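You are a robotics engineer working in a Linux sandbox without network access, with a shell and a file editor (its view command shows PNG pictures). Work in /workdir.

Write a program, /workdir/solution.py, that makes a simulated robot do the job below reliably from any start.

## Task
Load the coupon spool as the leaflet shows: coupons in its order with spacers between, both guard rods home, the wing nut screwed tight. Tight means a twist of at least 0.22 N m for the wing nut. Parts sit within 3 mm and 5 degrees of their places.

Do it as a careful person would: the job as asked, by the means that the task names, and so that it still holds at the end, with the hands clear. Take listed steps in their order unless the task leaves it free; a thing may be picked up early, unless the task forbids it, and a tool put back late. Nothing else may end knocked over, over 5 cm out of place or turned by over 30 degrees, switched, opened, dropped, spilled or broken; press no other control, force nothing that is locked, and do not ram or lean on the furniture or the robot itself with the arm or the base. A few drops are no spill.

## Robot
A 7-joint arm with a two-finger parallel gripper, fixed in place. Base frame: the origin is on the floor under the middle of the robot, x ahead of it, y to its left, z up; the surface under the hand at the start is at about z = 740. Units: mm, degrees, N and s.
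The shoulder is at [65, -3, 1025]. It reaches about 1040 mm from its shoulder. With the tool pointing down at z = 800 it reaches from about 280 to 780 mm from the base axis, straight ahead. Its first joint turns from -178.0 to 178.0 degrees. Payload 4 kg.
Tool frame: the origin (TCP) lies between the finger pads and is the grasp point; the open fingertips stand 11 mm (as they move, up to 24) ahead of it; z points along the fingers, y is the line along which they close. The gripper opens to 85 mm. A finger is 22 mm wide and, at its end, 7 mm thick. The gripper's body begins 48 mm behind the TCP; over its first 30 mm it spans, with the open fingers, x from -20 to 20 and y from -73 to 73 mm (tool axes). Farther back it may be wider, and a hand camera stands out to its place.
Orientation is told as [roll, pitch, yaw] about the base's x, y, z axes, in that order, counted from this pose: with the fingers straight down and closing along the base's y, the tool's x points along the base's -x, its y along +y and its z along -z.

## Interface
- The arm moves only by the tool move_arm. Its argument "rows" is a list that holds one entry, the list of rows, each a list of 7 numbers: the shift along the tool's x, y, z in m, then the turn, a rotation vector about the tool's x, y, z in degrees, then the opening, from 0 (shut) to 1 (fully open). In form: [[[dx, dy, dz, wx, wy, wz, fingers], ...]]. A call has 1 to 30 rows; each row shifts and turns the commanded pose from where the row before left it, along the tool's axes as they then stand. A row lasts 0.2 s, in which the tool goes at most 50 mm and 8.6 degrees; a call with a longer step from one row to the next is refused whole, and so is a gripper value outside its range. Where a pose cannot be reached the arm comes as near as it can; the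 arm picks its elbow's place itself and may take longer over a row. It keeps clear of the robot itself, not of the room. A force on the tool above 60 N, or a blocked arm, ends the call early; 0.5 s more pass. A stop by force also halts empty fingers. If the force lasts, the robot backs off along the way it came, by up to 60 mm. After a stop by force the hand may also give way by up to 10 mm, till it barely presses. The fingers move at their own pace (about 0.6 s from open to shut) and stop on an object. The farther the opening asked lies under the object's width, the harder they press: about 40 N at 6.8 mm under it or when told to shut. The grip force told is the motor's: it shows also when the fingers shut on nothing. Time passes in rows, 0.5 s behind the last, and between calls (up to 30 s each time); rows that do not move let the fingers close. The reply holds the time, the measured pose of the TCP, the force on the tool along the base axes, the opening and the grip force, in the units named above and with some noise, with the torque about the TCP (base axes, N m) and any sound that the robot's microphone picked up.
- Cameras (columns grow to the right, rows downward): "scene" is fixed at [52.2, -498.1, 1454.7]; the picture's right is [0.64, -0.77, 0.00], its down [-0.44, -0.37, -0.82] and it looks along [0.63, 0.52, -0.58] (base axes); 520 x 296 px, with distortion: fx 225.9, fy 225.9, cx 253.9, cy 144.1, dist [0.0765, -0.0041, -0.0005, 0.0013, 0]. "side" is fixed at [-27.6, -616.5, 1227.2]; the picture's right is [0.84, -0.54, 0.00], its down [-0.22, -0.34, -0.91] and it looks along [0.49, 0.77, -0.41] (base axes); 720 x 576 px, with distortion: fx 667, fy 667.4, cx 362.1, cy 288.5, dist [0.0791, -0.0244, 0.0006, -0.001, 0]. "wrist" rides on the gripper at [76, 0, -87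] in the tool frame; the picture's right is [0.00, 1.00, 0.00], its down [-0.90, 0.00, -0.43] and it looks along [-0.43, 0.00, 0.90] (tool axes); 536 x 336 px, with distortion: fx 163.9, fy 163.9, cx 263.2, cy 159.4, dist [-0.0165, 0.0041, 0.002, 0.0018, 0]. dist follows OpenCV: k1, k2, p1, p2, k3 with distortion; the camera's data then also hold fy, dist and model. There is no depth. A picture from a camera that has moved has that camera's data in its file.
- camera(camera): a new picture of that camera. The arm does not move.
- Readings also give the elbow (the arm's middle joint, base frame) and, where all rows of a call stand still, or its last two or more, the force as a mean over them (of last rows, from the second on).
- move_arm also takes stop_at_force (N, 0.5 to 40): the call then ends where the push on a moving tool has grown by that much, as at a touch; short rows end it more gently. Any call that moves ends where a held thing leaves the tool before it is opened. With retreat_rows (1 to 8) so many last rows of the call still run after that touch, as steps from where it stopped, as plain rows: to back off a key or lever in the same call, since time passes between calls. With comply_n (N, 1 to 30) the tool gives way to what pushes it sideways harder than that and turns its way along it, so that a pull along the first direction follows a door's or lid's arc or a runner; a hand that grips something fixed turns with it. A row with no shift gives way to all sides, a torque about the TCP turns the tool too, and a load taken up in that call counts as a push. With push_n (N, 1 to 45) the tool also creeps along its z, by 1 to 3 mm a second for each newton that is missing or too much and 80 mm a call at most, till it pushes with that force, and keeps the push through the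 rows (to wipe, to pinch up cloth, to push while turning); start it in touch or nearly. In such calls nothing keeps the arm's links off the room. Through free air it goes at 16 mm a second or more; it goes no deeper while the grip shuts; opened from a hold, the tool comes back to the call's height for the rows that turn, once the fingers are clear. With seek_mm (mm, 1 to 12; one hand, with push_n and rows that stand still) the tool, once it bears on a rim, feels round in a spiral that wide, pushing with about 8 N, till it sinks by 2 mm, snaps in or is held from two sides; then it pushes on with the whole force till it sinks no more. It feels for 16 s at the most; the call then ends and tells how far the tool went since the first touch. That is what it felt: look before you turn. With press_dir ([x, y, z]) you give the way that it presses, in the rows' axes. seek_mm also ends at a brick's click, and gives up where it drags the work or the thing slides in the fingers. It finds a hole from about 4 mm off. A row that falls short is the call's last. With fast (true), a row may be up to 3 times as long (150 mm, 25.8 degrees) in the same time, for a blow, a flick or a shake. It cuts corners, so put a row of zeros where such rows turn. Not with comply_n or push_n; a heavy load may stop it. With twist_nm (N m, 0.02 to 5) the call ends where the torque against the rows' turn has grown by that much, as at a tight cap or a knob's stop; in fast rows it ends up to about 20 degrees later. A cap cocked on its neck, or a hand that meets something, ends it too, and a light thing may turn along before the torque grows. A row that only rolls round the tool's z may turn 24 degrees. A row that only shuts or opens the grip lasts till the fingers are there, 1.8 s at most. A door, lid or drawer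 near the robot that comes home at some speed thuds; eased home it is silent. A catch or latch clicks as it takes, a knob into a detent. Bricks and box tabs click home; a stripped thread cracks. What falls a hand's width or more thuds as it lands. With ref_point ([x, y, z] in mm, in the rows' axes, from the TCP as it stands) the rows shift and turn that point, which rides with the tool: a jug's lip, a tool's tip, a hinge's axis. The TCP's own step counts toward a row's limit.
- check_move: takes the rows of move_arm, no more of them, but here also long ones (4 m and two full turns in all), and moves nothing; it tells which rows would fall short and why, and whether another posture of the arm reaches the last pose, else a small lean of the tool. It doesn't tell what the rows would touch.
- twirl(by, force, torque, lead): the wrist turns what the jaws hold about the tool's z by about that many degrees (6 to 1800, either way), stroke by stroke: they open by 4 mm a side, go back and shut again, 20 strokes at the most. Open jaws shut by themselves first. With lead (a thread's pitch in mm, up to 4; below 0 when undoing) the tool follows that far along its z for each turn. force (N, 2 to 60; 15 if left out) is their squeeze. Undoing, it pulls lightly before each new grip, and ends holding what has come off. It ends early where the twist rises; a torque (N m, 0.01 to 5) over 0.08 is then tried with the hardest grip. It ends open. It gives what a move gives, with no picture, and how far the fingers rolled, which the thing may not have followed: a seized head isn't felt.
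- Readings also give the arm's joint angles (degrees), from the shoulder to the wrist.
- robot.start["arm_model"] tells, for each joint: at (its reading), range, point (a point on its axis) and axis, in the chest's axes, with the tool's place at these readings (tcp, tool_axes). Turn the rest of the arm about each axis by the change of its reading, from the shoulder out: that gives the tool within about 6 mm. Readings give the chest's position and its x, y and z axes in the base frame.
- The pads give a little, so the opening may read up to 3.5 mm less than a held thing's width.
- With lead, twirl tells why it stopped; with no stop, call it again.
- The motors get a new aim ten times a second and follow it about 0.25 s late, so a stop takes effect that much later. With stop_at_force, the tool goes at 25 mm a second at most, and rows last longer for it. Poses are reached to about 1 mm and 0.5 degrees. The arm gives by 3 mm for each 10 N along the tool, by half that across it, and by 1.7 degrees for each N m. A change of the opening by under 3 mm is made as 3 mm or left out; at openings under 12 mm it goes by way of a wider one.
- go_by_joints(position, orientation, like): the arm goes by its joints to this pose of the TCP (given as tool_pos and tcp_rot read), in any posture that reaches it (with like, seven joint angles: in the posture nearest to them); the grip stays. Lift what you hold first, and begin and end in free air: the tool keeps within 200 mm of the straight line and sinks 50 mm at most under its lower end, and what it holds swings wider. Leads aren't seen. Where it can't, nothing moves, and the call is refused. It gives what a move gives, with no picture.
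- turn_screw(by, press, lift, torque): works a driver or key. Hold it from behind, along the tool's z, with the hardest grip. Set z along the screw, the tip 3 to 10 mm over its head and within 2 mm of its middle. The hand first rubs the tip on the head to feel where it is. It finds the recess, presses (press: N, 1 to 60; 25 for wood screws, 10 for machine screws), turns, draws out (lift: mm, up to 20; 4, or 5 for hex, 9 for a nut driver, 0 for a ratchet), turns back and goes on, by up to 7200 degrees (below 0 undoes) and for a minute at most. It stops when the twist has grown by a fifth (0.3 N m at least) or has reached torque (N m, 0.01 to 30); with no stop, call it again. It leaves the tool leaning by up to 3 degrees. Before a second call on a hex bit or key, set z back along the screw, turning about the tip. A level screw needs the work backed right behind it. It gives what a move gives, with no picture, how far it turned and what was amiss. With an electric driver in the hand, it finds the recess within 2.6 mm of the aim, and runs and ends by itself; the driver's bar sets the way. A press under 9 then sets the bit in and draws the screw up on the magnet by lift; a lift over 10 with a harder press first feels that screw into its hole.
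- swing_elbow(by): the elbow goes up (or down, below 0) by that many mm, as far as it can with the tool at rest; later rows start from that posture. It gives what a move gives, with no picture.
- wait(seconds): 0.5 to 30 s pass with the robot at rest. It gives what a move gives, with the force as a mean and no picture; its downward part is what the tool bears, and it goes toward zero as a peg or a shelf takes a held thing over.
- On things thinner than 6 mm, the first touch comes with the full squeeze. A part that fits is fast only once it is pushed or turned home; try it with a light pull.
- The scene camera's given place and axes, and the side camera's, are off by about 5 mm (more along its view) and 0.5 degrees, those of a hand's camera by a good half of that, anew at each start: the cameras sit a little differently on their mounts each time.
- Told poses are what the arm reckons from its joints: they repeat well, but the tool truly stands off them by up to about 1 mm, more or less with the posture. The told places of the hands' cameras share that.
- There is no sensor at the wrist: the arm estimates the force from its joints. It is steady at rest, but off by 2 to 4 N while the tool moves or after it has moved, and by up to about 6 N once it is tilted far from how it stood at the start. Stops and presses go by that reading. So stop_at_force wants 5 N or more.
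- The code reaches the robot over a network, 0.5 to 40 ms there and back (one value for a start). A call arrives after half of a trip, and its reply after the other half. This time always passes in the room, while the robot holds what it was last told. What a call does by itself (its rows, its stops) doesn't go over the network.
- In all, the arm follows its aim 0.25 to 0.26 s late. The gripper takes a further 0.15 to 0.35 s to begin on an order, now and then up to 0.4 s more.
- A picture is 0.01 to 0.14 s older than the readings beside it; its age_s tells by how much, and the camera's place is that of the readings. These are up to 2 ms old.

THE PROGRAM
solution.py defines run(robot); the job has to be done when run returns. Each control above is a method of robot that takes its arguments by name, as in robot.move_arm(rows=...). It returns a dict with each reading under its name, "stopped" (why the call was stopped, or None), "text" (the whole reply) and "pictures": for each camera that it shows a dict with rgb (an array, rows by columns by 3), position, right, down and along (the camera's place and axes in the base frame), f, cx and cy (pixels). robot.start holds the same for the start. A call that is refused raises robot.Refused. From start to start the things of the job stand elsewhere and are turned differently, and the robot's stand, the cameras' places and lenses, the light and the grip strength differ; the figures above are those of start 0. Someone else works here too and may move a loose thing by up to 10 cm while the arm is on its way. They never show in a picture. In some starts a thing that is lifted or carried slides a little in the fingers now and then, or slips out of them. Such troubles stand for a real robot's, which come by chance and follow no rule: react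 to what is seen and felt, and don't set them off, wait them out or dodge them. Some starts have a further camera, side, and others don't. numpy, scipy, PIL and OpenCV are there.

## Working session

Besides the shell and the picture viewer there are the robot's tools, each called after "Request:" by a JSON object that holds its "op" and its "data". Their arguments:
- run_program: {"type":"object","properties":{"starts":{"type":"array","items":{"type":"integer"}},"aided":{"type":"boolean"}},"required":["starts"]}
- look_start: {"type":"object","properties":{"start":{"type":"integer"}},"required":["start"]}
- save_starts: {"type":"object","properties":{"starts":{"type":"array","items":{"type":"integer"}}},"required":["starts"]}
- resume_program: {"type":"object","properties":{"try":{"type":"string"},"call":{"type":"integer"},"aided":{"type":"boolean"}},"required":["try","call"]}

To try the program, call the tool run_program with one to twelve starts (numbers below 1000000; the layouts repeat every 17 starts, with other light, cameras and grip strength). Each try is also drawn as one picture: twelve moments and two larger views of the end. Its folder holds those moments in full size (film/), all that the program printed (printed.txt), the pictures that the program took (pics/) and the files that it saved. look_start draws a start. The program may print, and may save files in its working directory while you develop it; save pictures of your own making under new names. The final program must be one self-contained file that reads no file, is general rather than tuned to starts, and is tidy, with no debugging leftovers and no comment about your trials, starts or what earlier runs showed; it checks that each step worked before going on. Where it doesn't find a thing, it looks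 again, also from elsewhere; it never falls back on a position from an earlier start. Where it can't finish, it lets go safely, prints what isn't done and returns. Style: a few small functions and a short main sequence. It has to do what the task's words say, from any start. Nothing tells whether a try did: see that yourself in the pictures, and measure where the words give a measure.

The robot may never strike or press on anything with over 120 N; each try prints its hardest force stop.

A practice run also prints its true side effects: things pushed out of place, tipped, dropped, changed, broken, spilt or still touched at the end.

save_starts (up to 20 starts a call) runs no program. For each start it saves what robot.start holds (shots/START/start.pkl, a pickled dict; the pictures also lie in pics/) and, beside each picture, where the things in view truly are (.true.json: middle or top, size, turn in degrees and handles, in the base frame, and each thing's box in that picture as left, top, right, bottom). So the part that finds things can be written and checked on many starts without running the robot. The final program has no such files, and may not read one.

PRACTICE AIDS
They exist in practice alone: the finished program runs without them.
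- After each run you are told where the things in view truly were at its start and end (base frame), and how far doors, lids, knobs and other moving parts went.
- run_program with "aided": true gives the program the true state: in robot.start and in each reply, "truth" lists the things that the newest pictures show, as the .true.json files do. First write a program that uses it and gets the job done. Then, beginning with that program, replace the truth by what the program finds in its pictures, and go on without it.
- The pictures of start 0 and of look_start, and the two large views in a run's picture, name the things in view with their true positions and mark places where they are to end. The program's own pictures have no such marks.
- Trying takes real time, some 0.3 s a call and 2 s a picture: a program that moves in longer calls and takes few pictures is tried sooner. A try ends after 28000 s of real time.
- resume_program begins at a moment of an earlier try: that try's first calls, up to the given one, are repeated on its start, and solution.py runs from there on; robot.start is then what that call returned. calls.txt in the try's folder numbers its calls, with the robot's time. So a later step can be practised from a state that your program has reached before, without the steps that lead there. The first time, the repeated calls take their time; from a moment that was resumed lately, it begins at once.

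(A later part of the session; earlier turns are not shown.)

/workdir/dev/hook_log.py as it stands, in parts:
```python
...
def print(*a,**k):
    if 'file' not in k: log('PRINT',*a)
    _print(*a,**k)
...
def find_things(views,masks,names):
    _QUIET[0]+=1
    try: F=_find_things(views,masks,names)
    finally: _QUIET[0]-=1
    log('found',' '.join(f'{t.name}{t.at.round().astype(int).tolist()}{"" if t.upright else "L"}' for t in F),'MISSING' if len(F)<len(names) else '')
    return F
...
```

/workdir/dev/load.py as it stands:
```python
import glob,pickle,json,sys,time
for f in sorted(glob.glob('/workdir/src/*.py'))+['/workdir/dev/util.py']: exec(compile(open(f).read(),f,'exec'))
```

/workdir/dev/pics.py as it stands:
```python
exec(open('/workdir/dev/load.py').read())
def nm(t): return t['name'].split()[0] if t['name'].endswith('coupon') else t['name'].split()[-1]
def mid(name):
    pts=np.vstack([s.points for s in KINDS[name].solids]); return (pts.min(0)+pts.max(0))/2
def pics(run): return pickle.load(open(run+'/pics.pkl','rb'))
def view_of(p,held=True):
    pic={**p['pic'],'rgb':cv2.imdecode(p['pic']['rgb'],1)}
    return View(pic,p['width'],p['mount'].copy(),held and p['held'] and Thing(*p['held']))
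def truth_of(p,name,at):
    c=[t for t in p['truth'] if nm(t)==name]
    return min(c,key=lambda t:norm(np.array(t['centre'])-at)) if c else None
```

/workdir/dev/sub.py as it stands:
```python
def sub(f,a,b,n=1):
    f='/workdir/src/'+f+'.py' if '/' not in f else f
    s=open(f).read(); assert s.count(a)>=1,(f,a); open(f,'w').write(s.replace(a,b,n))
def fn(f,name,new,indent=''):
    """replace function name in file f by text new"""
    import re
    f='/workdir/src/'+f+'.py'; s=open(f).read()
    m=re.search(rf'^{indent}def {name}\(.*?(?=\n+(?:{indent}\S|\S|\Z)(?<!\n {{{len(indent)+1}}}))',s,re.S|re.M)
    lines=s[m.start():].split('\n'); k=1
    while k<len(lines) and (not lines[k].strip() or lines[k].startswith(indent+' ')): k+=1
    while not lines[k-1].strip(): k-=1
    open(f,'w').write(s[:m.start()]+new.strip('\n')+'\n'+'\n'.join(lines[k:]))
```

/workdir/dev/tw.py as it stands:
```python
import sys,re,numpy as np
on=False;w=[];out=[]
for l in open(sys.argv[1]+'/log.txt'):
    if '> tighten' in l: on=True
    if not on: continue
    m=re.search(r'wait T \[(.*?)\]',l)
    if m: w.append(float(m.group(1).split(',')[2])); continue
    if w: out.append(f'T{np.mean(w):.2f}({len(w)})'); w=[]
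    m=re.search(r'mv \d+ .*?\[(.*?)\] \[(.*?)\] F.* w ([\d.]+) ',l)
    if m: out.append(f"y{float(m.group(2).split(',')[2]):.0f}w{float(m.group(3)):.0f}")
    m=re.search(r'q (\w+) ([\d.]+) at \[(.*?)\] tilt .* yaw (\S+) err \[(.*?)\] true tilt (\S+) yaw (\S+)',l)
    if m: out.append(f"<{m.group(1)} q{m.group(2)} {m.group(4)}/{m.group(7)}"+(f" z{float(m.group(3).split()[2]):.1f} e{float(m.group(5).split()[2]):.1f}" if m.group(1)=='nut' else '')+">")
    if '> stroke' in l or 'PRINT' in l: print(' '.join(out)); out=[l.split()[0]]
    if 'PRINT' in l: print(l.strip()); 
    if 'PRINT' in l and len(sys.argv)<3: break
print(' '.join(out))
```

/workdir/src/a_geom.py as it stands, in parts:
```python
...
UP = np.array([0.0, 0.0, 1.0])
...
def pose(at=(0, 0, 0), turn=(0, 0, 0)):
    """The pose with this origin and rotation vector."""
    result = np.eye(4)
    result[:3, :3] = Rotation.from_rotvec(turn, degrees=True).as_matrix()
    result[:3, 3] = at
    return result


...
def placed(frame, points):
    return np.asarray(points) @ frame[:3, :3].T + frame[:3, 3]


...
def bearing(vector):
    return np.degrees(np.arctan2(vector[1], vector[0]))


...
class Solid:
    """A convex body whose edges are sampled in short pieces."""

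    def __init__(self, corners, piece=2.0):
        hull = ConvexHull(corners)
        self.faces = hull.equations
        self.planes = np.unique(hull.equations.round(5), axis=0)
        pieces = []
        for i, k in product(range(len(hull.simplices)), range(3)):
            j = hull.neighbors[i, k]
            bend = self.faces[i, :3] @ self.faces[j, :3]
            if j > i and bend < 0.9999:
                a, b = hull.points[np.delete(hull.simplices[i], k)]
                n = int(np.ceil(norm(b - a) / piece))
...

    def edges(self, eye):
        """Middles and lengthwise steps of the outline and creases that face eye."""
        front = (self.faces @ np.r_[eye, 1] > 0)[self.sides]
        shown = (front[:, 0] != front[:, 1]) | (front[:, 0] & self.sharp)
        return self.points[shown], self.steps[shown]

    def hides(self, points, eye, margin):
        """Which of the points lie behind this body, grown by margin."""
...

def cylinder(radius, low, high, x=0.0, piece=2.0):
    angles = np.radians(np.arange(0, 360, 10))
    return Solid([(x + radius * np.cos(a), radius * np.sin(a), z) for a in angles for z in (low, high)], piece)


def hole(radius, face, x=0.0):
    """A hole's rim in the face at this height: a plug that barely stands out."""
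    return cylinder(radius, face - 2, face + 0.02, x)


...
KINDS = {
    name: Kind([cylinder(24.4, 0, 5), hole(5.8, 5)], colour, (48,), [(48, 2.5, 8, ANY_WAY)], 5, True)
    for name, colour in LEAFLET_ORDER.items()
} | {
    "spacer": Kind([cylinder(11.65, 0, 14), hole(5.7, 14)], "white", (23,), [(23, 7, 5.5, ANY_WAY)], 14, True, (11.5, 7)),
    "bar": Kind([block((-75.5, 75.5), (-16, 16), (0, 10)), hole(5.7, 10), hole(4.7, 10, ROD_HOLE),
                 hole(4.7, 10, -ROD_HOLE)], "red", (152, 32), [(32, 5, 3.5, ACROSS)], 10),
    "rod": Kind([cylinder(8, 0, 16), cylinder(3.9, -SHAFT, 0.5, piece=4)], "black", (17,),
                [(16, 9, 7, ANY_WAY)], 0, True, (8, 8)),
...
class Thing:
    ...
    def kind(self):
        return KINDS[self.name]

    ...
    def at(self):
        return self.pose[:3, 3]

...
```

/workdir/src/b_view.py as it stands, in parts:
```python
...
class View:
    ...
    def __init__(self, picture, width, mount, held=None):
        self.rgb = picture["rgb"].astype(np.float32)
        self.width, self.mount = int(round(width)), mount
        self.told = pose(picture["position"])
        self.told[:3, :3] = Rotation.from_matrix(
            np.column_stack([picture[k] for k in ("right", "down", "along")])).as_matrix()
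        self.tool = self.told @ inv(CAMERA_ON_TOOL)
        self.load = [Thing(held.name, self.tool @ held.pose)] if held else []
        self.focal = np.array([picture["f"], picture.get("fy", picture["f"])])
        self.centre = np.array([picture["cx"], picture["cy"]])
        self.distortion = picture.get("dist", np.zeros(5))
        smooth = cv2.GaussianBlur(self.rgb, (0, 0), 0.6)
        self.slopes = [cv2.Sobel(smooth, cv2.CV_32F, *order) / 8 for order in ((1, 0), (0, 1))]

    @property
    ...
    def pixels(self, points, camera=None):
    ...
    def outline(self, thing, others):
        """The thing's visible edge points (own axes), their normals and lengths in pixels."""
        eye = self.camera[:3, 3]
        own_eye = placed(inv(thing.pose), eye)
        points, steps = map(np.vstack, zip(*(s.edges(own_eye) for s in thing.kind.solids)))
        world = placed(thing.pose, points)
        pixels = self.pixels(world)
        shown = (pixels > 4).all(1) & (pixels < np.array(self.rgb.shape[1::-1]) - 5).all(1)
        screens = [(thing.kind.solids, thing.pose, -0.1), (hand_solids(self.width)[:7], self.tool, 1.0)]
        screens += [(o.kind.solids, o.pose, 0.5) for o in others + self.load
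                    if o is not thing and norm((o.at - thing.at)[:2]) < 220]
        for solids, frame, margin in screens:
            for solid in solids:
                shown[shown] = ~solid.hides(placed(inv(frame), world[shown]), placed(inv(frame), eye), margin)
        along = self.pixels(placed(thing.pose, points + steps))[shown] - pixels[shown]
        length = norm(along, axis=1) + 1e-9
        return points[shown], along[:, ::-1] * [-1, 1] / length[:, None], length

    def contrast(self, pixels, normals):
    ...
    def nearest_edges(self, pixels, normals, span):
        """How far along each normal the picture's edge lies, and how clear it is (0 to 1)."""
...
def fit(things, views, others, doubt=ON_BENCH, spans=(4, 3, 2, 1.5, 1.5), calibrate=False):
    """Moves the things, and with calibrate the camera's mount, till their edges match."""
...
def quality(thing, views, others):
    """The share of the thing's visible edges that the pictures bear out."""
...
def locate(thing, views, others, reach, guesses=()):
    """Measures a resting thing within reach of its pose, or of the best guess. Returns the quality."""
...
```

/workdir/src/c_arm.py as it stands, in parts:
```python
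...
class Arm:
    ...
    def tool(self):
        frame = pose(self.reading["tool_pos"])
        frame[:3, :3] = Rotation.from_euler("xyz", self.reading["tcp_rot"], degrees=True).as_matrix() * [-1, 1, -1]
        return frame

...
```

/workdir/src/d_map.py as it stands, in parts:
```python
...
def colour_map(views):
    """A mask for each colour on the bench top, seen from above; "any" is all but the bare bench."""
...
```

View /workdir/tmp/a.png

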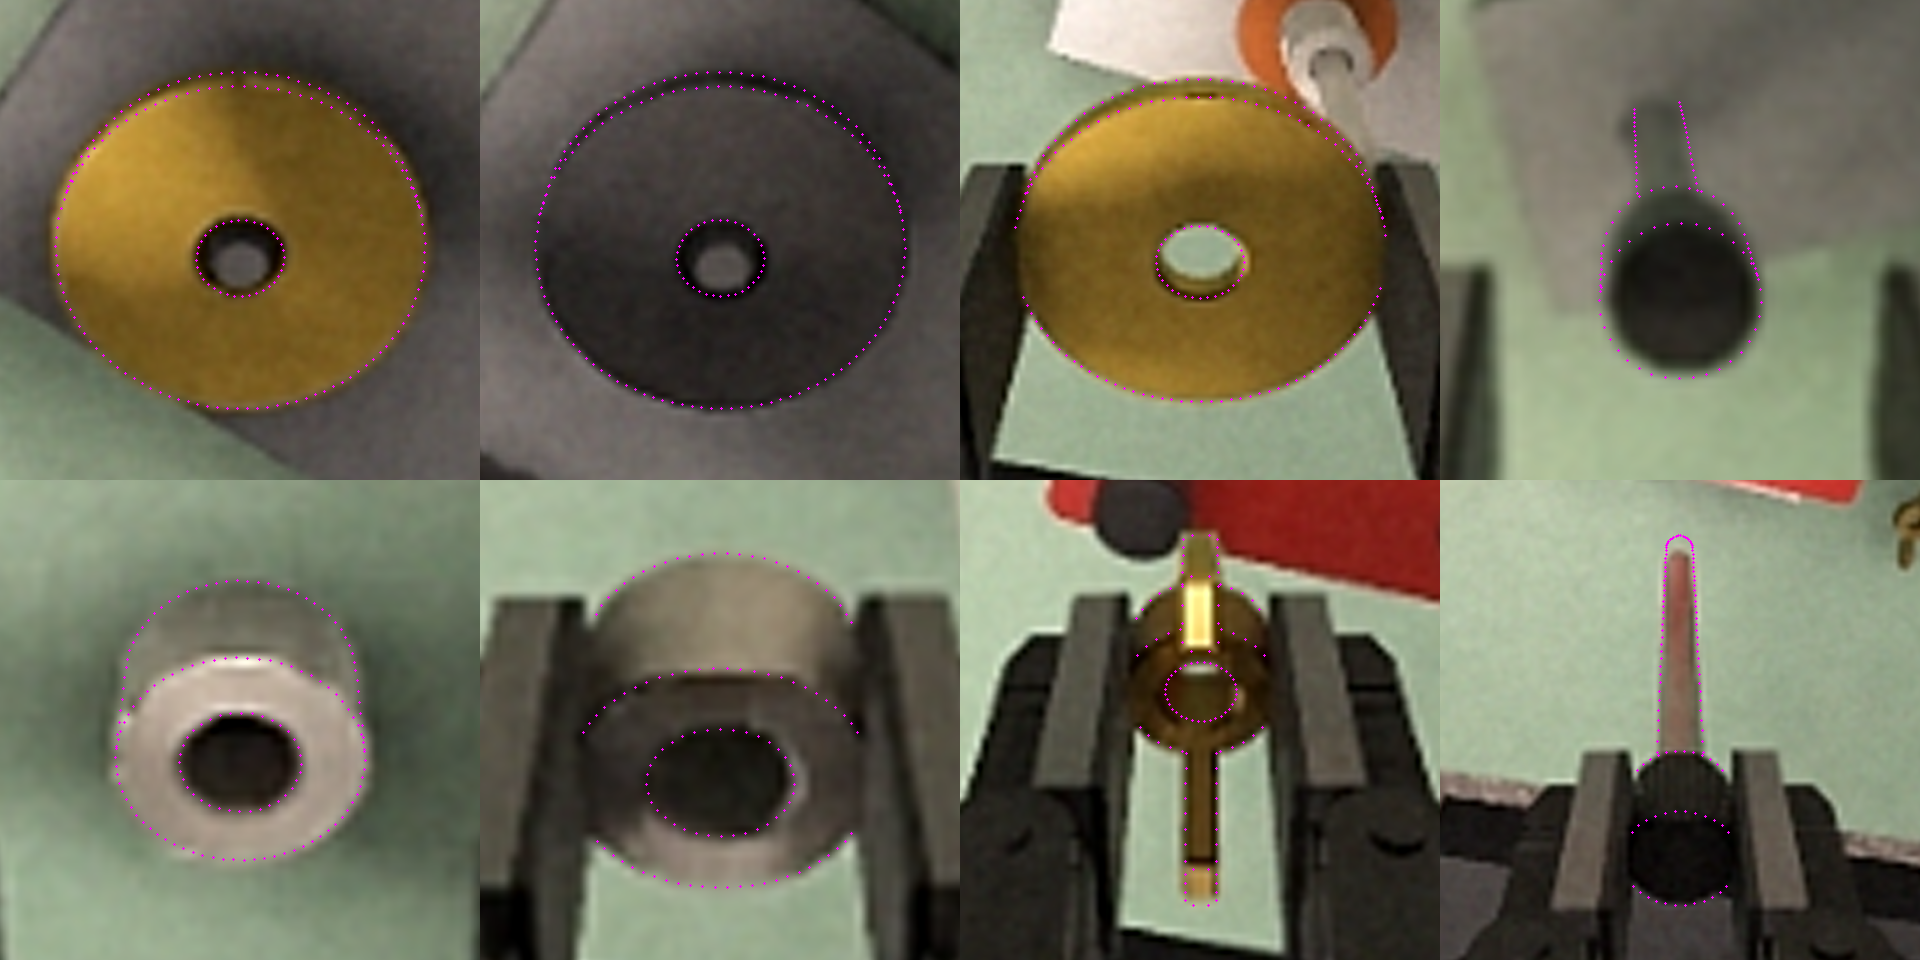

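```bash
cd /workdir && cat > tmp/t5.py <<'EOF'
exec(open('dev/pics.py').read())
def lin(v,g):
    im=255*(v.rgb/255)**g
    sm=cv2.GaussianBlur(im,(0,0),0.6); wide=cv2.GaussianBlur(im.mean(2),(0,0),6)[...,None]
    k=(np.maximum(wide,3)/255)**(1/g-1)/g
    v.slopes=[cv2.Sobel(sm,cv2.CV_32F,*o)/8*k for o in((1,0),(0,1))]
for run in sorted(glob.glob('runs/022_*'))+['runs/021_start2']:
    P=pics(run); res={}
    for p in P:
        if p['held'] or not p['things'] or not 30<p['width']<66: continue
        T=[Thing(*t) for t in p['things']]; v=view_of(p)
        t=min(T,key=lambda t:norm((t.at-v.tool[:3,3])[:2]))
        if not t.kind.round or v.tool[2,3]-t.at[2]>75: continue
        tr=truth_of(p,t.name,placed(t.pose,mid(t.name)))
        if not tr: continue
        z={'spacer':740,'rod':876}.get(t.name,762)
        for g in (1,1.6,2.2):
            lin(v,g); u=Thing(t.name,pose((*tr['centre'][:2],z))); locate(u,[v],[o for o in T if o is not t],3)
            pts,nrm,ln=v.outline(u,[]); w=placed(u.pose,pts); px=v.pixels(w); sh,cl=v.nearest_edges(px,nrm,2)
            rad=pts*[1,1,0]/norm(pts[:,:2],axis=1)[:,None]; d=((v.pixels(placed(u.pose,pts+.1*rad))-px)*nrm).sum(1)*10
            R=norm(pts[:,:2],axis=1); ok=(R>7)&(np.abs(d)>.6)&(np.abs(nrm[:,0])>.7)&(cl>.05)&(pts[:,2]>1)
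            if ok.sum()>3: res.setdefault(t.name,{}).setdefault(g,[]).append(np.median(R[ok]+sh[ok]/d[ok]))
    print(run,' | '.join(n[:3]+' '+' '.join(f'{np.mean(x):.2f}' for x in r.values()) for n,r in res.items()))
EOF
python3 tmp/t5.py
```

```text
runs/022_start0 cop 24.71 24.71 24.70 | spa 11.92 11.91 11.88 | sca 24.60 24.61 24.57 | bra 24.82 24.81 24.77 | coa 24.64 24.63 24.61 | alu 24.87 24.84 24.85 | rod 7.86 7.91 7.91
runs/022_start1 cop 24.46 24.56 24.62 | spa 11.79 11.75 11.70 | sca 24.45 24.43 24.43 | bra 24.86 24.81 24.84 | coa 24.81 24.75 24.72 | alu 24.74 24.67 24.65 | rod 7.54 7.83 7.98
runs/022_start3 cop 24.69 24.74 24.74 | spa 11.82 11.81 11.83 | sca 24.78 24.84 24.80 | bra 25.03 25.04 25.00 | coa 24.89 24.86 24.83 | alu 24.87 24.87 24.84 | rod 7.74 7.81 7.86
runs/022_start4 cop 24.83 24.81 24.80 | spa 11.77 11.67 11.58 | sca 24.45 24.45 24.45 | bra 24.92 24.89 24.82 | coa 24.11 24.54 24.44 | alu 24.73 24.70 24.70 | rod 7.63 7.75 7.83
runs/021_start2 cop 24.72 24.79 24.78 | spa 12.11 12.07 12.04 | sca 24.92 24.93 24.96 | bra 24.94 24.98 24.91 | coa 24.84 24.80 24.78 | alu 24.97 24.92 24.89 | rod 7.58 7.70 7.79
```

```bash
cd /workdir && python3 - <<'EOF'
import pickle
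seen={}
for r in ('022_start4','022_start3'):
  for p in pickle.load(open(f'runs/{r}/pics.pkl','rb')):
    for t in p['truth']: seen.setdefault(t['name'],set()).add((tuple(t['size']),tuple(t['foot_top_z'])))
for k,v in seen.items(): print(k,sorted(v,key=lambda x:x[1])[:2],sorted(v,key=lambda x:x[1])[-1])
EOF
```

```text
spool base [((160.0, 84.0, 155.0), (740.0, 895.0))] ((160.0, 84.0, 155.0), (740.0, 895.0))
copper disc coupon [((48.0, 48.0, 5.0), (762.0, 767.0)), ((48.0, 48.0, 5.0), (771.0, 776.0))] ((48.0, 48.0, 5.0), (932.0, 937.0))
spool spacer [((23.0, 23.0, 14.0), (740.0, 754.0)), ((23.0, 23.0, 14.0), (776.0, 790.0))] ((23.0, 23.0, 14.0), (925.0, 940.0))
scaled disc coupon [((48.0, 48.0, 5.0), (762.0, 767.0)), ((48.0, 48.0, 5.0), (790.0, 795.0))] ((48.0, 48.0, 5.0), (928.0, 939.0))
brass disc coupon [((48.0, 48.0, 5.0), (762.0, 767.0)), ((48.0, 48.0, 5.0), (808.0, 813.0))] ((48.0, 48.0, 5.0), (932.0, 937.0))
coated disc coupon [((48.0, 48.0, 5.0), (762.0, 767.0)), ((48.0, 48.0, 5.0), (827.0, 832.0))] ((48.0, 48.0, 5.0), (932.0, 937.0))
aluminium disc coupon [((48.0, 48.0, 5.0), (762.0, 767.0)), ((48.0, 48.0, 5.0), (846.0, 851.0))] ((48.0, 48.0, 5.0), (931.0, 936.0))
top bar [((152.0, 32.0, 10.0), (740.0, 750.0)), ((152.0, 32.0, 10.0), (864.0, 878.0))] ((152.0, 32.0, 10.0), (925.0, 936.0))
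guard rod [((16.0, 16.0, 148.0), (744.0, 892.0)), ((16.0, 16.0, 148.0), (745.0, 893.0))] ((16.0, 16.0, 148.0), (933.0, 1081.0))
wing nut [((44.0, 18.0, 24.0), (740.0, 764.0)), ((44.0, 18.0, 24.0), (875.0, 899.0))] ((44.0, 18.0, 24.0), (925.0, 949.0))
coupon peg board [((160.0, 240.0, 29.0), (740.0, 769.0))] ((160.0, 240.0, 29.0), (740.0, 769.0))
banana plug [((13.0, 13.0, 60.0), (740.0, 753.0))] ((13.0, 13.0, 60.0), (740.0, 753.0))
rod holder [((110.0, 56.0, 40.0), (740.0, 780.0))] ((110.0, 56.0, 40.0), (740.0, 780.0))
leaflet [((420.0, 193.0, 265.0), (740.0, 1005.0))] ((420.0, 193.0, 265.0), (740.0, 1005.0))
```

```bash
cd /workdir && ls -l --time-style=full-iso runs/022_*/log.txt runs/022_*/state_2[0-9].pkl runs/022_*/state_3[0-9].pkl | cut -c40-140
python3 - <<'EOF'
exec(open('/workdir/dev/sub.py').read())
sub('a_geom','''    """A convex body whose edges are sampled in short pieces."""

    def __init__(self, corners, piece=2.0):
        hull = ConvexHull(corners)
''','''    """A convex body whose edges are sampled in short pieces."""

    def __init__(self, corners, piece=2.0, hollow=False):
        hull, self.hollow = ConvexHull(corners), hollow
''')
fn('a_geom','edges','''
    def edges(self, eye):
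        """Middles and lengthwise steps of the edges that face eye, and which of them are mere creases."""
        front = (self.faces @ np.r_[eye, 1] > 0)[self.sides]
        shown = (front[:, 0] != front[:, 1]) | (front[:, 0] & self.sharp)
        return self.points[shown], self.steps[shown], front[shown].all(1) != self.hollow
''','    ')
fn('a_geom','cylinder','''
def cylinder(radius, low, high, x=0.0, **options):
    angles = np.radians(np.arange(0, 360, 10))
    return Solid([(x + radius * np.cos(a), radius * np.sin(a), z) for a in angles for z in (low, high)], **options)
''')
sub('a_geom','return cylinder(radius, face - 2, face + 0.02, x)','return cylinder(radius, face - 2, face + 0.02, x, hollow=True)')
sub('a_geom','cylinder(24.4, 0, 5)','cylinder(24.75, 0, 5)')
sub('a_geom','cylinder(11.65, 0, 14)','cylinder(11.8, 0, 14)')
sub('a_geom','cylinder(8, 0, 16)','cylinder(7.9, 0, 16)')
sub('b_view','''        smooth = cv2.GaussianBlur(self.rgb, (0, 0), 0.6)
        self.slopes = [cv2.Sobel(smooth, cv2.CV_32F, *order) / 8 for order in ((1, 0), (0, 1))]
''','''        light = cv2.GaussianBlur((self.rgb / 255) ** 2, (0, 0), 0.6)      # edges are true in linear light
        gain = 16 / np.sqrt(cv2.GaussianBlur(light.mean(2), (0, 0), 4)[..., None] + 0.01)
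        self.slopes = [cv2.Sobel(light, cv2.CV_32F, *order) * gain for order in ((1, 0), (0, 1))]
''')
sub('b_view','''        """The thing's visible edge points (own axes), their normals and lengths in pixels."""''',
'''        """The thing's visible edge points (own axes), their normals and weights (pixels of outline)."""''')
sub('b_view','points, steps = map(np.vstack, zip(','points, steps, crease = map(np.concatenate, zip(')
sub('b_view','''        return points[shown], along[:, ::-1] * [-1, 1] / length[:, None], length
''','''        faint = np.where(crease[shown], 0.05 if thing.kind.colour == "black" else 0.4, 1)
        return points[shown], along[:, ::-1] * [-1, 1] / length[:, None], length * faint
''')
EOF
cat > dev/test_fit.py <<'EOF'
import os; os.environ['OMP_NUM_THREADS']=os.environ['OPENBLAS_NUM_THREADS']='1'
exec(open('dev/pics.py').read()); cv2.setNumThreads(1)
from multiprocessing import Pool
def one(run):
    P=pics(run); mount=np.zeros(6)
    def V(p): v=view_of(p); v.mount=mount; return v
    S=[V(p) for p in P[:12]]
    F=find_things(S[:9],colour_map(S[:9]),['base','board','leaflet','bar'])
    fit([t for t in F if t.name!='leaflet'],S,F,spans=(6,4,3,2,1.5,1.5,1.5),calibrate=True)
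    res={}
    for p in P[12:]:
        T=[Thing(*t) for t in p['things']]; v=V(p); R=v.tool[:3,:3].T
        if p['held']:
            L=v.load[0]; tr=truth_of(p,L.name,L.at); b=[t for t in T if t.name=='base'][0]; tb=truth_of(p,'base',b.at)
            if not tr or not tb or tr['tilt']>0 and L.name!='rod': continue
            b.pose[2,3]=740; qb=locate(b,[v],T,4); eb=R@np.r_[b.at[:2]-tb['centre'][:2],0]
            key='aside' if norm((L.at-b.at)[:2])>20 else 'over'
            res.setdefault('base '+key,[]).append([*eb[:2],qb])
            if L.name!='rod':
                L.pose=pose((*tr['centre'][:2],tr['foot_top_z'][0]),bearing(L.pose[:3,0])*UP)
                fit([L],[v],[],np.array([1.5,1.5,.7,.7,.7,2]),(3,2,1.5,1.5)); e=R@np.r_[L.at[:2]-tr['centre'][:2],0]
                res.setdefault('load '+(L.name if L.name in('scaled','spacer') else 'other'),[]).append([*e[:2],quality(L,[v],[])])
        elif 30<p['width']<66:
            t=min(T,key=lambda t:norm((t.at-v.tool[:3,3])[:2])); tr=truth_of(p,t.name,placed(t.pose,mid(t.name)))
            if not tr or not t.kind.holds or v.tool[2,3]-t.at[2]>75 or t.name=='nut' or norm((t.at-tr['centre'])[:2])>8: continue
            t.pose=pose((*tr['centre'][:2],tr['foot_top_z'][0]+132*(t.name=='rod')),bearing(t.pose[:3,0])*UP)
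            q=locate(t,[v],T,3); e=R@np.r_[t.at[:2]-tr['centre'][:2],0]
            res.setdefault('pick '+(t.name if t.name in('scaled','spacer','rod') else 'other'),[]).append([*e[:2],q])
    return run[5:]+f' {mount}\n   '+' | '.join(f'{k} {np.mean(r,0)[0]:.1f},{np.mean(r,0)[1]:.1f} q{np.min(r,0)[2]:.2f}' for k,r in sorted(res.items()))
with Pool(2) as p:
    for r in p.map(one,sys.argv[1:]): print(r)
EOF
time python3 dev/test_fit.py runs/022_start[0134] runs/021_start2
```

```text
-28 05:38:19.441977973 +0000 runs/022_start0/log.txt
-28 05:20:12.787522964 +0000 runs/022_start0/state_28.pkl
-28 05:27:58.857649824 +0000 runs/022_start1/log.txt
-28 05:20:15.449441915 +0000 runs/022_start1/state_29.pkl
-28 06:04:29.462218673 +0000 runs/022_start3/log.txt
-28 05:20:14.089007646 +0000 runs/022_start3/state_29.pkl
-28 05:55:59.189570928 +0000 runs/022_start4/log.txt
-28 05:20:15.938265306 +0000 runs/022_start4/state_30.pkl
022_start0 [0.72 2.57 3.13 0.19 0.19 0.29]
   base aside -1.1,-0.3 q0.62 | base over -0.7,-0.3 q0.76 | load other -0.4,0.1 q0.77 | load scaled -0.3,-0.6 q0.89 | load spacer -0.3,-0.2 q0.90 | pick other -0.6,0.2 q0.33 | pick rod 2.0,-0.1 q0.93 | pick scaled -0.0,0.6 q0.86 | pick spacer -0.1,-0.0 q0.89
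022_start1 [ 0.51  1.75 -0.77 -0.22  0.26 -0.23]
   base aside 0.0,-0.4 q0.00 | base over 0.4,-0.4 q0.84 | load other 0.4,0.6 q0.81 | load spacer 0.3,0.4 q0.68 | pick other 0.6,0.5 q0.68 | pick rod 0.6,-0.8 q0.79 | pick scaled 1.3,0.5 q0.79 | pick spacer 0.7,0.1 q0.82
022_start3 [ 3.11  0.82 -0.92 -0.1   0.38 -0.36]
   base aside 0.6,0.3 q0.83 | base over 0.8,0.7 q0.94 | load other 0.7,0.5 q0.73 | load scaled 0.8,0.1 q0.91 | load spacer 0.5,0.5 q0.80 | pick other 0.6,0.0 q0.73 | pick rod 3.1,0.3 q0.95 | pick scaled 0.9,0.6 q0.79 | pick spacer 0.5,0.2 q0.00
022_start4 [-4.94 -0.47 -0.5  -0.31  0.18  0.04]
   base aside -0.3,-0.4 q0.76 | base over 0.3,-0.2 q0.96 | load other 0.5,-0.3 q0.74 | load spacer 0.4,-0.3 q0.69 | pick other 0.6,-0.2 q0.68 | pick rod 2.6,-0.2 q0.91 | pick scaled 0.7,-0.4 q0.74 | pick spacer 0.6,-0.4 q0.00
021_start2 [ 2.56 -0.68 -1.41 -0.14  0.27  0.2 ]
   base aside 0.4,-0.3 q0.82 | base over 0.2,-0.1 q0.90 | load other 0.4,0.3 q0.73 | load spacer 0.6,0.7 q0.74 | pick other 0.3,0.6 q0.71 | pick rod 2.6,0.6 q0.91 | pick scaled 0.7,0.8 q0.91 | pick spacer 0.6,0.5 q0.88
real	0m24.766s
user	0m41.624s
sys	0m0.977s
```

```bash
cd /workdir; ls; ls src dev; cat src/a_geom.py src/b_view.py
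```

```text
__pycache__
dev
old
pics
runs
shots
solution.py
src
start0
tmp
dev:
base0.py
build.sh
data.py
hook_log.py
hook_truth.py
last.sh
load.py
main1.py
main2.py
main3.py
main4.py
mont.py
pics.py
sub.py
test_find.py
test_fit.py
tw.py
util.py
v0.py
v1.py

src:
a_geom.py
b_view.py
c_arm.py
d_map.py
e_plan.py
f_steps.py
"""Loads the coupon spool as its leaflet shows, guided by the wrist camera.

Every part has a simple solid model. Parts are found in a top-down map of the
bench and then measured by fitting the model's edges to close pictures, on the
bench as well as in the hand. Units: mm, degrees, N. Poses are 4 x 4 matrices.
"""
from collections import namedtuple
from dataclasses import dataclass
from functools import lru_cache
from itertools import product

import cv2
import numpy as np
from numpy.linalg import inv, norm
from scipy.spatial import ConvexHull
from scipy.spatial.transform import Rotation

# The coupons with their colours, from the bottom up as the leaflet shows them.
LEAFLET_ORDER = {"copper": "orange", "scaled": "black", "brass": "yellow", "coated": "green", "aluminium": "white"}
STEPS = [name for coupon in LEAFLET_ORDER for name in (coupon, "spacer")] + ["bar", "rod", "rod", "nut"]

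FIXTURES = ["base", "board", "holder", "leaflet"]

BENCH = 740.0
PLATE, COLLAR, POST = 16.0, 30.0, 155.0     # heights on the spool base
ROD_HOLE, SHAFT = 60.0, 132.0               # from the post to a guard rod; the length under its head
PEG, HOLDER_SLOT = 22.0, (30.0, 0, 136.0)   # where coupons and rods are kept
SHOULDER = np.array([60.0, 0.0, 1025.0])
WRIST = 310.0                               # from the TCP back to the wrist joint
REACH = (262.0, 715.0)                      # usable span from shoulder to wrist
MAX_SPIN = 160.0                            # hand's heading against the arm's
CLEAR = POST + 30                           # over the bench, where hand and load pass everything
NUT_START = 143.0                           # where the nut rests on the thread
BAR_LEAD = 3.5                              # the bar goes on turned by what the nut will drag it back
TIGHT = 0.33                                # N m; the task's 0.22, and a margin for the noisy reading
UP = np.array([0.0, 0.0, 1.0])


class Trouble(Exception):
    """A step went wrong, but may be tried again."""


# ---------------------------------------------------------------- geometry

def pose(at=(0, 0, 0), turn=(0, 0, 0)):
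    """The pose with this origin and rotation vector."""
    result = np.eye(4)
    result[:3, :3] = Rotation.from_rotvec(turn, degrees=True).as_matrix()
    result[:3, 3] = at
    return result


def numbers(frame):
    """Origin and rotation vector of a pose, as six numbers."""
    return np.r_[frame[:3, 3], Rotation.from_matrix(frame[:3, :3]).as_rotvec(degrees=True)]


def placed(frame, points):
    return np.asarray(points) @ frame[:3, :3].T + frame[:3, 3]


def around(span, step):
    return np.arange(-span, span + step / 2, step)


def raised(frame, height):
    return pose(height * UP) @ frame


def nudged(frame, change):
    """The pose shifted along, and turned in place about, the room's axes by six numbers."""
    return pose(frame[:3, 3] + change[:3], change[3:]) @ pose(-frame[:3, 3]) @ frame


def bearing(vector):
    return np.degrees(np.arctan2(vector[1], vector[0]))


def wrap(angle, period=360):
    return (angle + period / 2) % period - period / 2


def hand_pose(at, heading, lean=0.0):
    """Fingers down, camera towards heading; a lean swings the fingers that way."""
    return pose(at, heading * UP) @ pose(turn=(0, -lean, 0)) @ pose(turn=(180, 0, 0))


def heading_of(tool):
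    return bearing(tool[:3, 1]) + 90


class Solid:
    """A convex body whose edges are sampled in short pieces."""

    def __init__(self, corners, piece=2.0, hollow=False):
        hull, self.hollow = ConvexHull(corners), hollow
        self.faces = hull.equations
        self.planes = np.unique(hull.equations.round(5), axis=0)
        pieces = []
        for i, k in product(range(len(hull.simplices)), range(3)):
            j = hull.neighbors[i, k]
            bend = self.faces[i, :3] @ self.faces[j, :3]
            if j > i and bend < 0.9999:
                a, b = hull.points[np.delete(hull.simplices[i], k)]
                n = int(np.ceil(norm(b - a) / piece))
                pieces += [(a + (b - a) * (m + 0.5) / n, (b - a) / n, (i, j), bend < 0.8) for m in range(n)]
        self.points, self.steps, self.sides, self.sharp = map(np.array, zip(*pieces))

    def edges(self, eye):
        """Middles and lengthwise steps of the edges that face eye, and which of them are mere creases."""
        front = (self.faces @ np.r_[eye, 1] > 0)[self.sides]
        shown = (front[:, 0] != front[:, 1]) | (front[:, 0] & self.sharp)
        return self.points[shown], self.steps[shown], front[shown].all(1) != self.hollow

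    def hides(self, points, eye, margin):
        """Which of the points lie behind this body, grown by margin."""
        a = points @ self.planes[:, :3].T + self.planes[:, 3] - margin
        b = self.planes @ np.r_[eye, 1] - margin
        cut = a / np.where(np.abs(a - b) < 1e-9, 1e-9, a - b)
        return np.where(a > b, cut, 0).max(1).clip(0) < np.where(a <= b, cut, 1).min(1).clip(None, 1)

    def gap(self, points):
        """A lower bound of the distance to the nearest of the points."""
        return (points @ self.planes[:, :3].T + self.planes[:, 3]).max(1).min()


def block(xs, ys, zs, piece=2.0):
    return Solid(list(product(xs, ys, zs)), piece)


def cylinder(radius, low, high, x=0.0, **options):
    angles = np.radians(np.arange(0, 360, 10))
    return Solid([(x + radius * np.cos(a), radius * np.sin(a), z) for a in angles for z in (low, high)], **options)


def hole(radius, face, x=0.0):
    """A hole's rim in the face at this height: a plug that barely stands out."""
    return cylinder(radius, face - 2, face + 0.02, x, hollow=True)


def fingertips(width):
    """How far the fingertips stand ahead of the TCP at this opening."""
    return 57.15 * np.sqrt(1 - (width / 114.3 - 0.1) ** 2) - 32.9


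@lru_cache(maxsize=None)
def hand_solids(width):
    """Fingers and palm, then gripper body, wrist and the two camera housings."""
    tip, half, solids = fingertips(width), width / 2, []
    for side in (-1, 1):
        def level(x, inner, outer, z):
            return list(product((-x, x), (side * inner, side * outer), (z,)))
        solids += [Solid(level(11, half, half + 7, tip) + level(11, half, half + 7, tip - 38), 5),
                   Solid(level(8, half + 6, half + 11, tip - 11) + level(14, half + 6, half + 24, tip - 40), 5),
                   Solid(level(20, half + 1, half + 31, tip - 37) + level(20, 8, 73, -90), 8)]
    return solids + [block((-20, 20), (-40, 40), (-80, -48), 8), cylinder(40, -145, -78, piece=30),
                     cylinder(49, -360, -145, piece=40), block((-60, 102), (-20, 20), (-122, -72), 8),
                     block((0, 90), (-48, 48), (-175, -138), 12)]


@dataclass(eq=False)
class Kind:
    """A kind of thing in its own axes; z runs along its hole or shaft."""
    solids: list
    colour: str
    size: tuple             # its outline from above: length and width, or a diameter
    holds: tuple = ()       # each: width, height of the pads, depth of the fingertips, ways to close
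    thick: float = 0.0      # what it adds to the stack
    round: bool = False
    lying: tuple = ()       # if it can lie on its side: on what radius, and the height of its middle


ANY_WAY, ACROSS, ALONG = range(0, 360, 15), (90, 270), (0, 180)
WING = [(7, 1), (11, 2.5), (22, 13), (22, 22), (14.5, 24), (7, 9)]
KINDS = {
    name: Kind([cylinder(24.75, 0, 5), hole(5.8, 5)], colour, (48,), [(48, 2.5, 8, ANY_WAY)], 5, True)
    for name, colour in LEAFLET_ORDER.items()
} | {
    "spacer": Kind([cylinder(11.8, 0, 14), hole(5.7, 14)], "white", (23,), [(23, 7, 5.5, ANY_WAY)], 14, True, (11.5, 7)),
    "bar": Kind([block((-75.5, 75.5), (-16, 16), (0, 10)), hole(5.7, 10), hole(4.7, 10, ROD_HOLE),
                 hole(4.7, 10, -ROD_HOLE)], "red", (152, 32), [(32, 5, 3.5, ACROSS)], 10),
    "rod": Kind([cylinder(7.9, 0, 16), cylinder(3.9, -SHAFT, 0.5, piece=4)], "black", (17,),
                [(16, 9, 7, ANY_WAY)], 0, True, (8, 8)),
    "nut": Kind([cylinder(9, 0, 10.5), hole(4.2, 10.5)]
                + [Solid([(s * x, y, z) for x, z in WING for y in (-1.8, 1.8)]) for s in (-1, 1)], "yellow", (20,),
                [(18, 6, 3, ACROSS), (44, 17.5, 8, ALONG)], 0, False, (9, 9)),
    "base": Kind([block((-80, 80), (-42, 42), (0, PLATE), 3), cylinder(11.5, 15, COLLAR),
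                  cylinder(4.8, 29, 132, piece=4), cylinder(3.9, 131, POST - 1.5),
                  hole(5.7, PLATE, ROD_HOLE), hole(5.7, PLATE, -ROD_HOLE)], "any", (160, 84)),
    "holder": Kind([block((-55, 55), (-28, 28), (0, 40), 3)], "any", (114, 60)),
    "board": Kind([block((-120, 120), (-80, 80), (0, 8), 4)], "any", (240, 160)),
    "leaflet": Kind([Solid([(x, y, z) for x in (-210, 210) for y, z in ((-8, 0), (186, 0), (119, 265))], 4)],
                    "bulky", (420, 20)),
}


@dataclass(eq=False)
class Thing:
    name: str
    pose: np.ndarray

    @property
    def kind(self):
        return KINDS[self.name]

    @property
    def at(self):
        return self.pose[:3, 3]

    @property
    def upright(self):
        return self.pose[2, 2] > 0.7


def points_of(solids, frame):
    return placed(frame, np.vstack([s.points for s in solids]))


def gap_between(solids, frame, thing):
    """The clearance between a thing and these solids, which stand at frame."""
    between = inv(thing.pose) @ frame
    mine, its = points_of(solids, between), points_of(thing.kind.solids, inv(between))[::3]
    return min([s.gap(mine) for s in thing.kind.solids] + [s.gap(its) for s in solids])


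def floor_under(point, things):
    """The height of the bench, or of the board or base where the point lies over one."""
    plates = [t for t in things if t.name in ("board", "base")
              if (np.abs(placed(inv(t.pose), point)[:2]) < np.divide(t.kind.size, 2)).all()]
    return BENCH + max([t.kind.solids[0].points[:, 2].max() for t in plates], default=0)


# ---------------------------------------------------------------- measuring in pictures

CAMERA_ON_TOOL = pose((76.3, 0, -87.3)) @ pose(turn=(0, -25.48, 0)) @ pose(turn=(0, 0, 90))
MOUNT_DOUBT = np.array([3, 3, 3, 0.3, 0.3, 0.3])
ON_BENCH = np.array([8, 8, 0.01, 0.01, 0.01, 8])     # doubts about a pose, as six numbers


class View:
    """A wrist picture. mount, shared by all views, corrects the camera's told pose."""

    def __init__(self, picture, width, mount, held=None):
        self.rgb = picture["rgb"].astype(np.float32)
        self.width, self.mount = int(round(width)), mount
        self.told = pose(picture["position"])
        self.told[:3, :3] = Rotation.from_matrix(
            np.column_stack([picture[k] for k in ("right", "down", "along")])).as_matrix()
        self.tool = self.told @ inv(CAMERA_ON_TOOL)
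        self.load = [Thing(held.name, self.tool @ held.pose)] if held else []
        self.focal = np.array([picture["f"], picture.get("fy", picture["f"])])
        self.centre = np.array([picture["cx"], picture["cy"]])
        self.distortion = picture.get("dist", np.zeros(5))
        light = cv2.GaussianBlur((self.rgb / 255) ** 2, (0, 0), 0.6)      # edges are true in linear light
        gain = 16 / np.sqrt(cv2.GaussianBlur(light.mean(2), (0, 0), 4)[..., None] + 0.01)
        self.slopes = [cv2.Sobel(light, cv2.CV_32F, *order) * gain for order in ((1, 0), (0, 1))]

    @property
    def camera(self):
        return self.told @ pose(self.mount[:3], self.mount[3:])

    def pixels(self, points, camera=None):
        seen = placed(inv(self.camera if camera is None else camera), points)
        x, y = np.moveaxis((seen[..., :2] / seen[..., 2:].clip(1)).clip(-3, 3), -1, 0)
        k1, k2, p1, p2, k3 = self.distortion
        r2 = x * x + y * y
        radial = 1 + r2 * (k1 + r2 * (k2 + r2 * k3))
        return self.centre + self.focal * np.stack([x * radial + 2 * p1 * x * y + p2 * (r2 + 2 * x * x),
                                                    y * radial + 2 * p2 * x * y + p1 * (r2 + 2 * y * y)], -1)

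    def outline(self, thing, others):
        """The thing's visible edge points (own axes), their normals and weights (pixels of outline)."""
        eye = self.camera[:3, 3]
        own_eye = placed(inv(thing.pose), eye)
        points, steps, crease = map(np.concatenate, zip(*(s.edges(own_eye) for s in thing.kind.solids)))
        world = placed(thing.pose, points)
        pixels = self.pixels(world)
        shown = (pixels > 4).all(1) & (pixels < np.array(self.rgb.shape[1::-1]) - 5).all(1)
        screens = [(thing.kind.solids, thing.pose, -0.1), (hand_solids(self.width)[:7], self.tool, 1.0)]
        screens += [(o.kind.solids, o.pose, 0.5) for o in others + self.load
                    if o is not thing and norm((o.at - thing.at)[:2]) < 220]
        for solids, frame, margin in screens:
            for solid in solids:
                shown[shown] = ~solid.hides(placed(inv(frame), world[shown]), placed(inv(frame), eye), margin)
        along = self.pixels(placed(thing.pose, points + steps))[shown] - pixels[shown]
        length = norm(along, axis=1) + 1e-9
        faint = np.where(crease[shown], 0.05 if thing.kind.colour == "black" else 0.4, 1)
        return points[shown], along[:, ::-1] * [-1, 1] / length[:, None], length * faint

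    def contrast(self, pixels, normals):
        """The change of colour per pixel across the edges; one row for each normal."""
        dx, dy = (cv2.remap(s, pixels.astype(np.float32), None, cv2.INTER_CUBIC) for s in self.slopes)
        return norm(dx * normals[:, None, :1] + dy * normals[:, None, 1:], axis=2)

    def nearest_edges(self, pixels, normals, span):
        """How far along each normal the picture's edge lies, and how clear it is (0 to 1)."""
        shifts = np.arange(-span - 0.5, span + 0.6, 0.5)
        profile = self.contrast(pixels[:, None] + shifts[:, None] * normals[:, None], normals)
        inner = profile[:, 1:-1]
        peak = (inner >= profile[:, :-2]) & (inner > profile[:, 2:])
        best = np.argmax(peak * np.sqrt(inner) * np.exp(-1.4 * (shifts[1:-1] / span) ** 2), 1)
        rows = np.arange(len(best))
        a, b, c = (profile[rows, best + k] for k in range(3))
        shift = shifts[best + 1] + 0.25 * ((a - c) / np.minimum(a - 2 * b + c, -1e-6)).clip(-1, 1)
        return shift, peak[rows, best] * ((b - 3) / 12).clip(0, 1)


def edge_equations(thing, view, others, span):
    """Weighted equations that move the thing (6 unknowns) and the camera (6) onto the edges."""
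    points, normals, length = view.outline(thing, others)
    if len(points) < 5:
        return np.zeros((0, 12)), np.zeros(0)
    world, camera = placed(thing.pose, points), view.camera
    pixels = view.pixels(world)
    shift, clear = view.nearest_edges(pixels, normals, span)
    nudges = 0.05 * np.eye(6)
    moved = ([view.pixels(placed(nudged(thing.pose, d), points), camera) for d in nudges]
             + [view.pixels(world, camera @ pose(d[:3], d[3:])) for d in nudges])
    slopes = ((np.array(moved) - pixels) * normals).sum(2).T / 0.05
    weight = np.sqrt(clear * length / (1 + (3 * shift / span) ** 2))
    return slopes * weight[:, None], shift * weight


def fit(things, views, others, doubt=ON_BENCH, spans=(4, 3, 2, 1.5, 1.5), calibrate=False):
    """Moves the things, and with calibrate the camera's mount, till their edges match."""
    gone, mount = np.zeros((len(things), 6)), views[0].mount
    stiff = np.r_[np.tile(1 / doubt, len(things)), 1 / MOUNT_DOUBT if calibrate else np.full(6, 1e4)]
    for span in spans:
        left, right = [np.diag(stiff)], [-stiff * np.r_[gone.ravel(), mount * calibrate]]
        for (i, thing), view in product(enumerate(things), views):
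            slopes, shift = edge_equations(thing, view, others, span)
            rows = np.zeros((len(shift), len(stiff)))
            rows[:, 6 * i:6 * i + 6], rows[:, -6:] = slopes[:, :6], slopes[:, 6:]
            left.append(rows)
            right.append(shift)
        step = np.linalg.lstsq(np.vstack(left), np.concatenate(right), rcond=None)[0].reshape(-1, 6)
        for thing, change in zip(things, step):
            thing.pose = nudged(thing.pose, change)
        gone += step[:-1]
        mount += step[-1] * calibrate


def quality(thing, views, others):
    """The share of the thing's visible edges that the pictures bear out."""
    found = total = 0.0
    for view in views:
        points, normals, length = view.outline(thing, others)
        if len(points) >= 5:
            shift, clear = view.nearest_edges(view.pixels(placed(thing.pose, points)), normals, 1.5)
            found += (length * np.sqrt(clear) * (np.abs(shift) < 0.8)).sum()
            total += length.sum()
    return found / max(total, 25)


def search(thing, views, others, heading=0.0, **ranges):
    """Moves the thing to the best of a grid of shifts (x, y, z) and turns (rx, ry, rz), x towards heading.

    Returns how much the pictures speak for it there.
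    """
    grid = np.array(list(product(*(ranges.get(k, [0.0]) for k in ("x", "y", "z", "rx", "ry", "rz")))))
    grid = placed(pose(turn=heading * UP), grid.reshape(-1, 2, 3)).reshape(-1, 6)
    turns = Rotation.from_rotvec(grid[:, 3:], degrees=True).as_matrix()
    score = -1e-3 * norm(grid, axis=1)
    for view in views:
        points, normals, length = view.outline(thing, others)
        if len(points) >= 5:
            moved = np.einsum("kij,nj->nki", turns, points @ thing.pose[:3, :3].T) + grid[:, :3] + thing.at
            score += length @ (np.sqrt(view.contrast(view.pixels(moved), normals).clip(2, 30)) - 2.8)
    thing.pose = nudged(thing.pose, grid[np.argmax(score)])
    return score.max()


def locate(thing, views, others, reach, guesses=()):
    """Measures a resting thing within reach of its pose, or of the best guess. Returns the quality."""
    others, trials = [t for t in others if t is not thing], [Thing(thing.name, g) for g in guesses or [thing.pose]]
    shifts = around(reach, reach / 5)
    turns = around(reach, 2) if len(trials) == 1 or thing.name == "rod" else [0]
    best = max(trials, key=lambda t: search(t, views, others, x=shifts, y=shifts,
                                            rz=[0] if t.kind.round and t.upright else turns))
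    tilt = 0 if best.upright else 3
    fit([best], views, others, ON_BENCH + [0, 0, 0, tilt, tilt, 0], (3, 2, 1.5, 1.5))
    thing.pose = best.pose
    return quality(best, views, others)


def resting_poses(thing, others):
    """The ways in which a thing may stand or lie about where it is."""
    kind = thing.kind
    floor = floor_under(thing.at, others) if kind.holds else BENCH
    if not kind.lying:
        floors = [floor] + [BENCH + PEG] * (thing.name in LEAFLET_ORDER)
        return [pose((*thing.at[:2], z), bearing(thing.pose[:3, 0]) * UP) for z in floors]
    radius, middle = kind.lying
    spot = np.r_[placed(thing.pose, middle * UP)[:2], floor]
    standing = [] if thing.name == "rod" else [0] if kind.round else range(0, 180, 15)
    return [pose(spot, turn * UP) for turn in standing] + [
        pose(spot + radius * UP, turn * UP) @ pose(turn=(90, 0, 0)) @ pose(-middle * UP) for turn in ANY_WAY]
```

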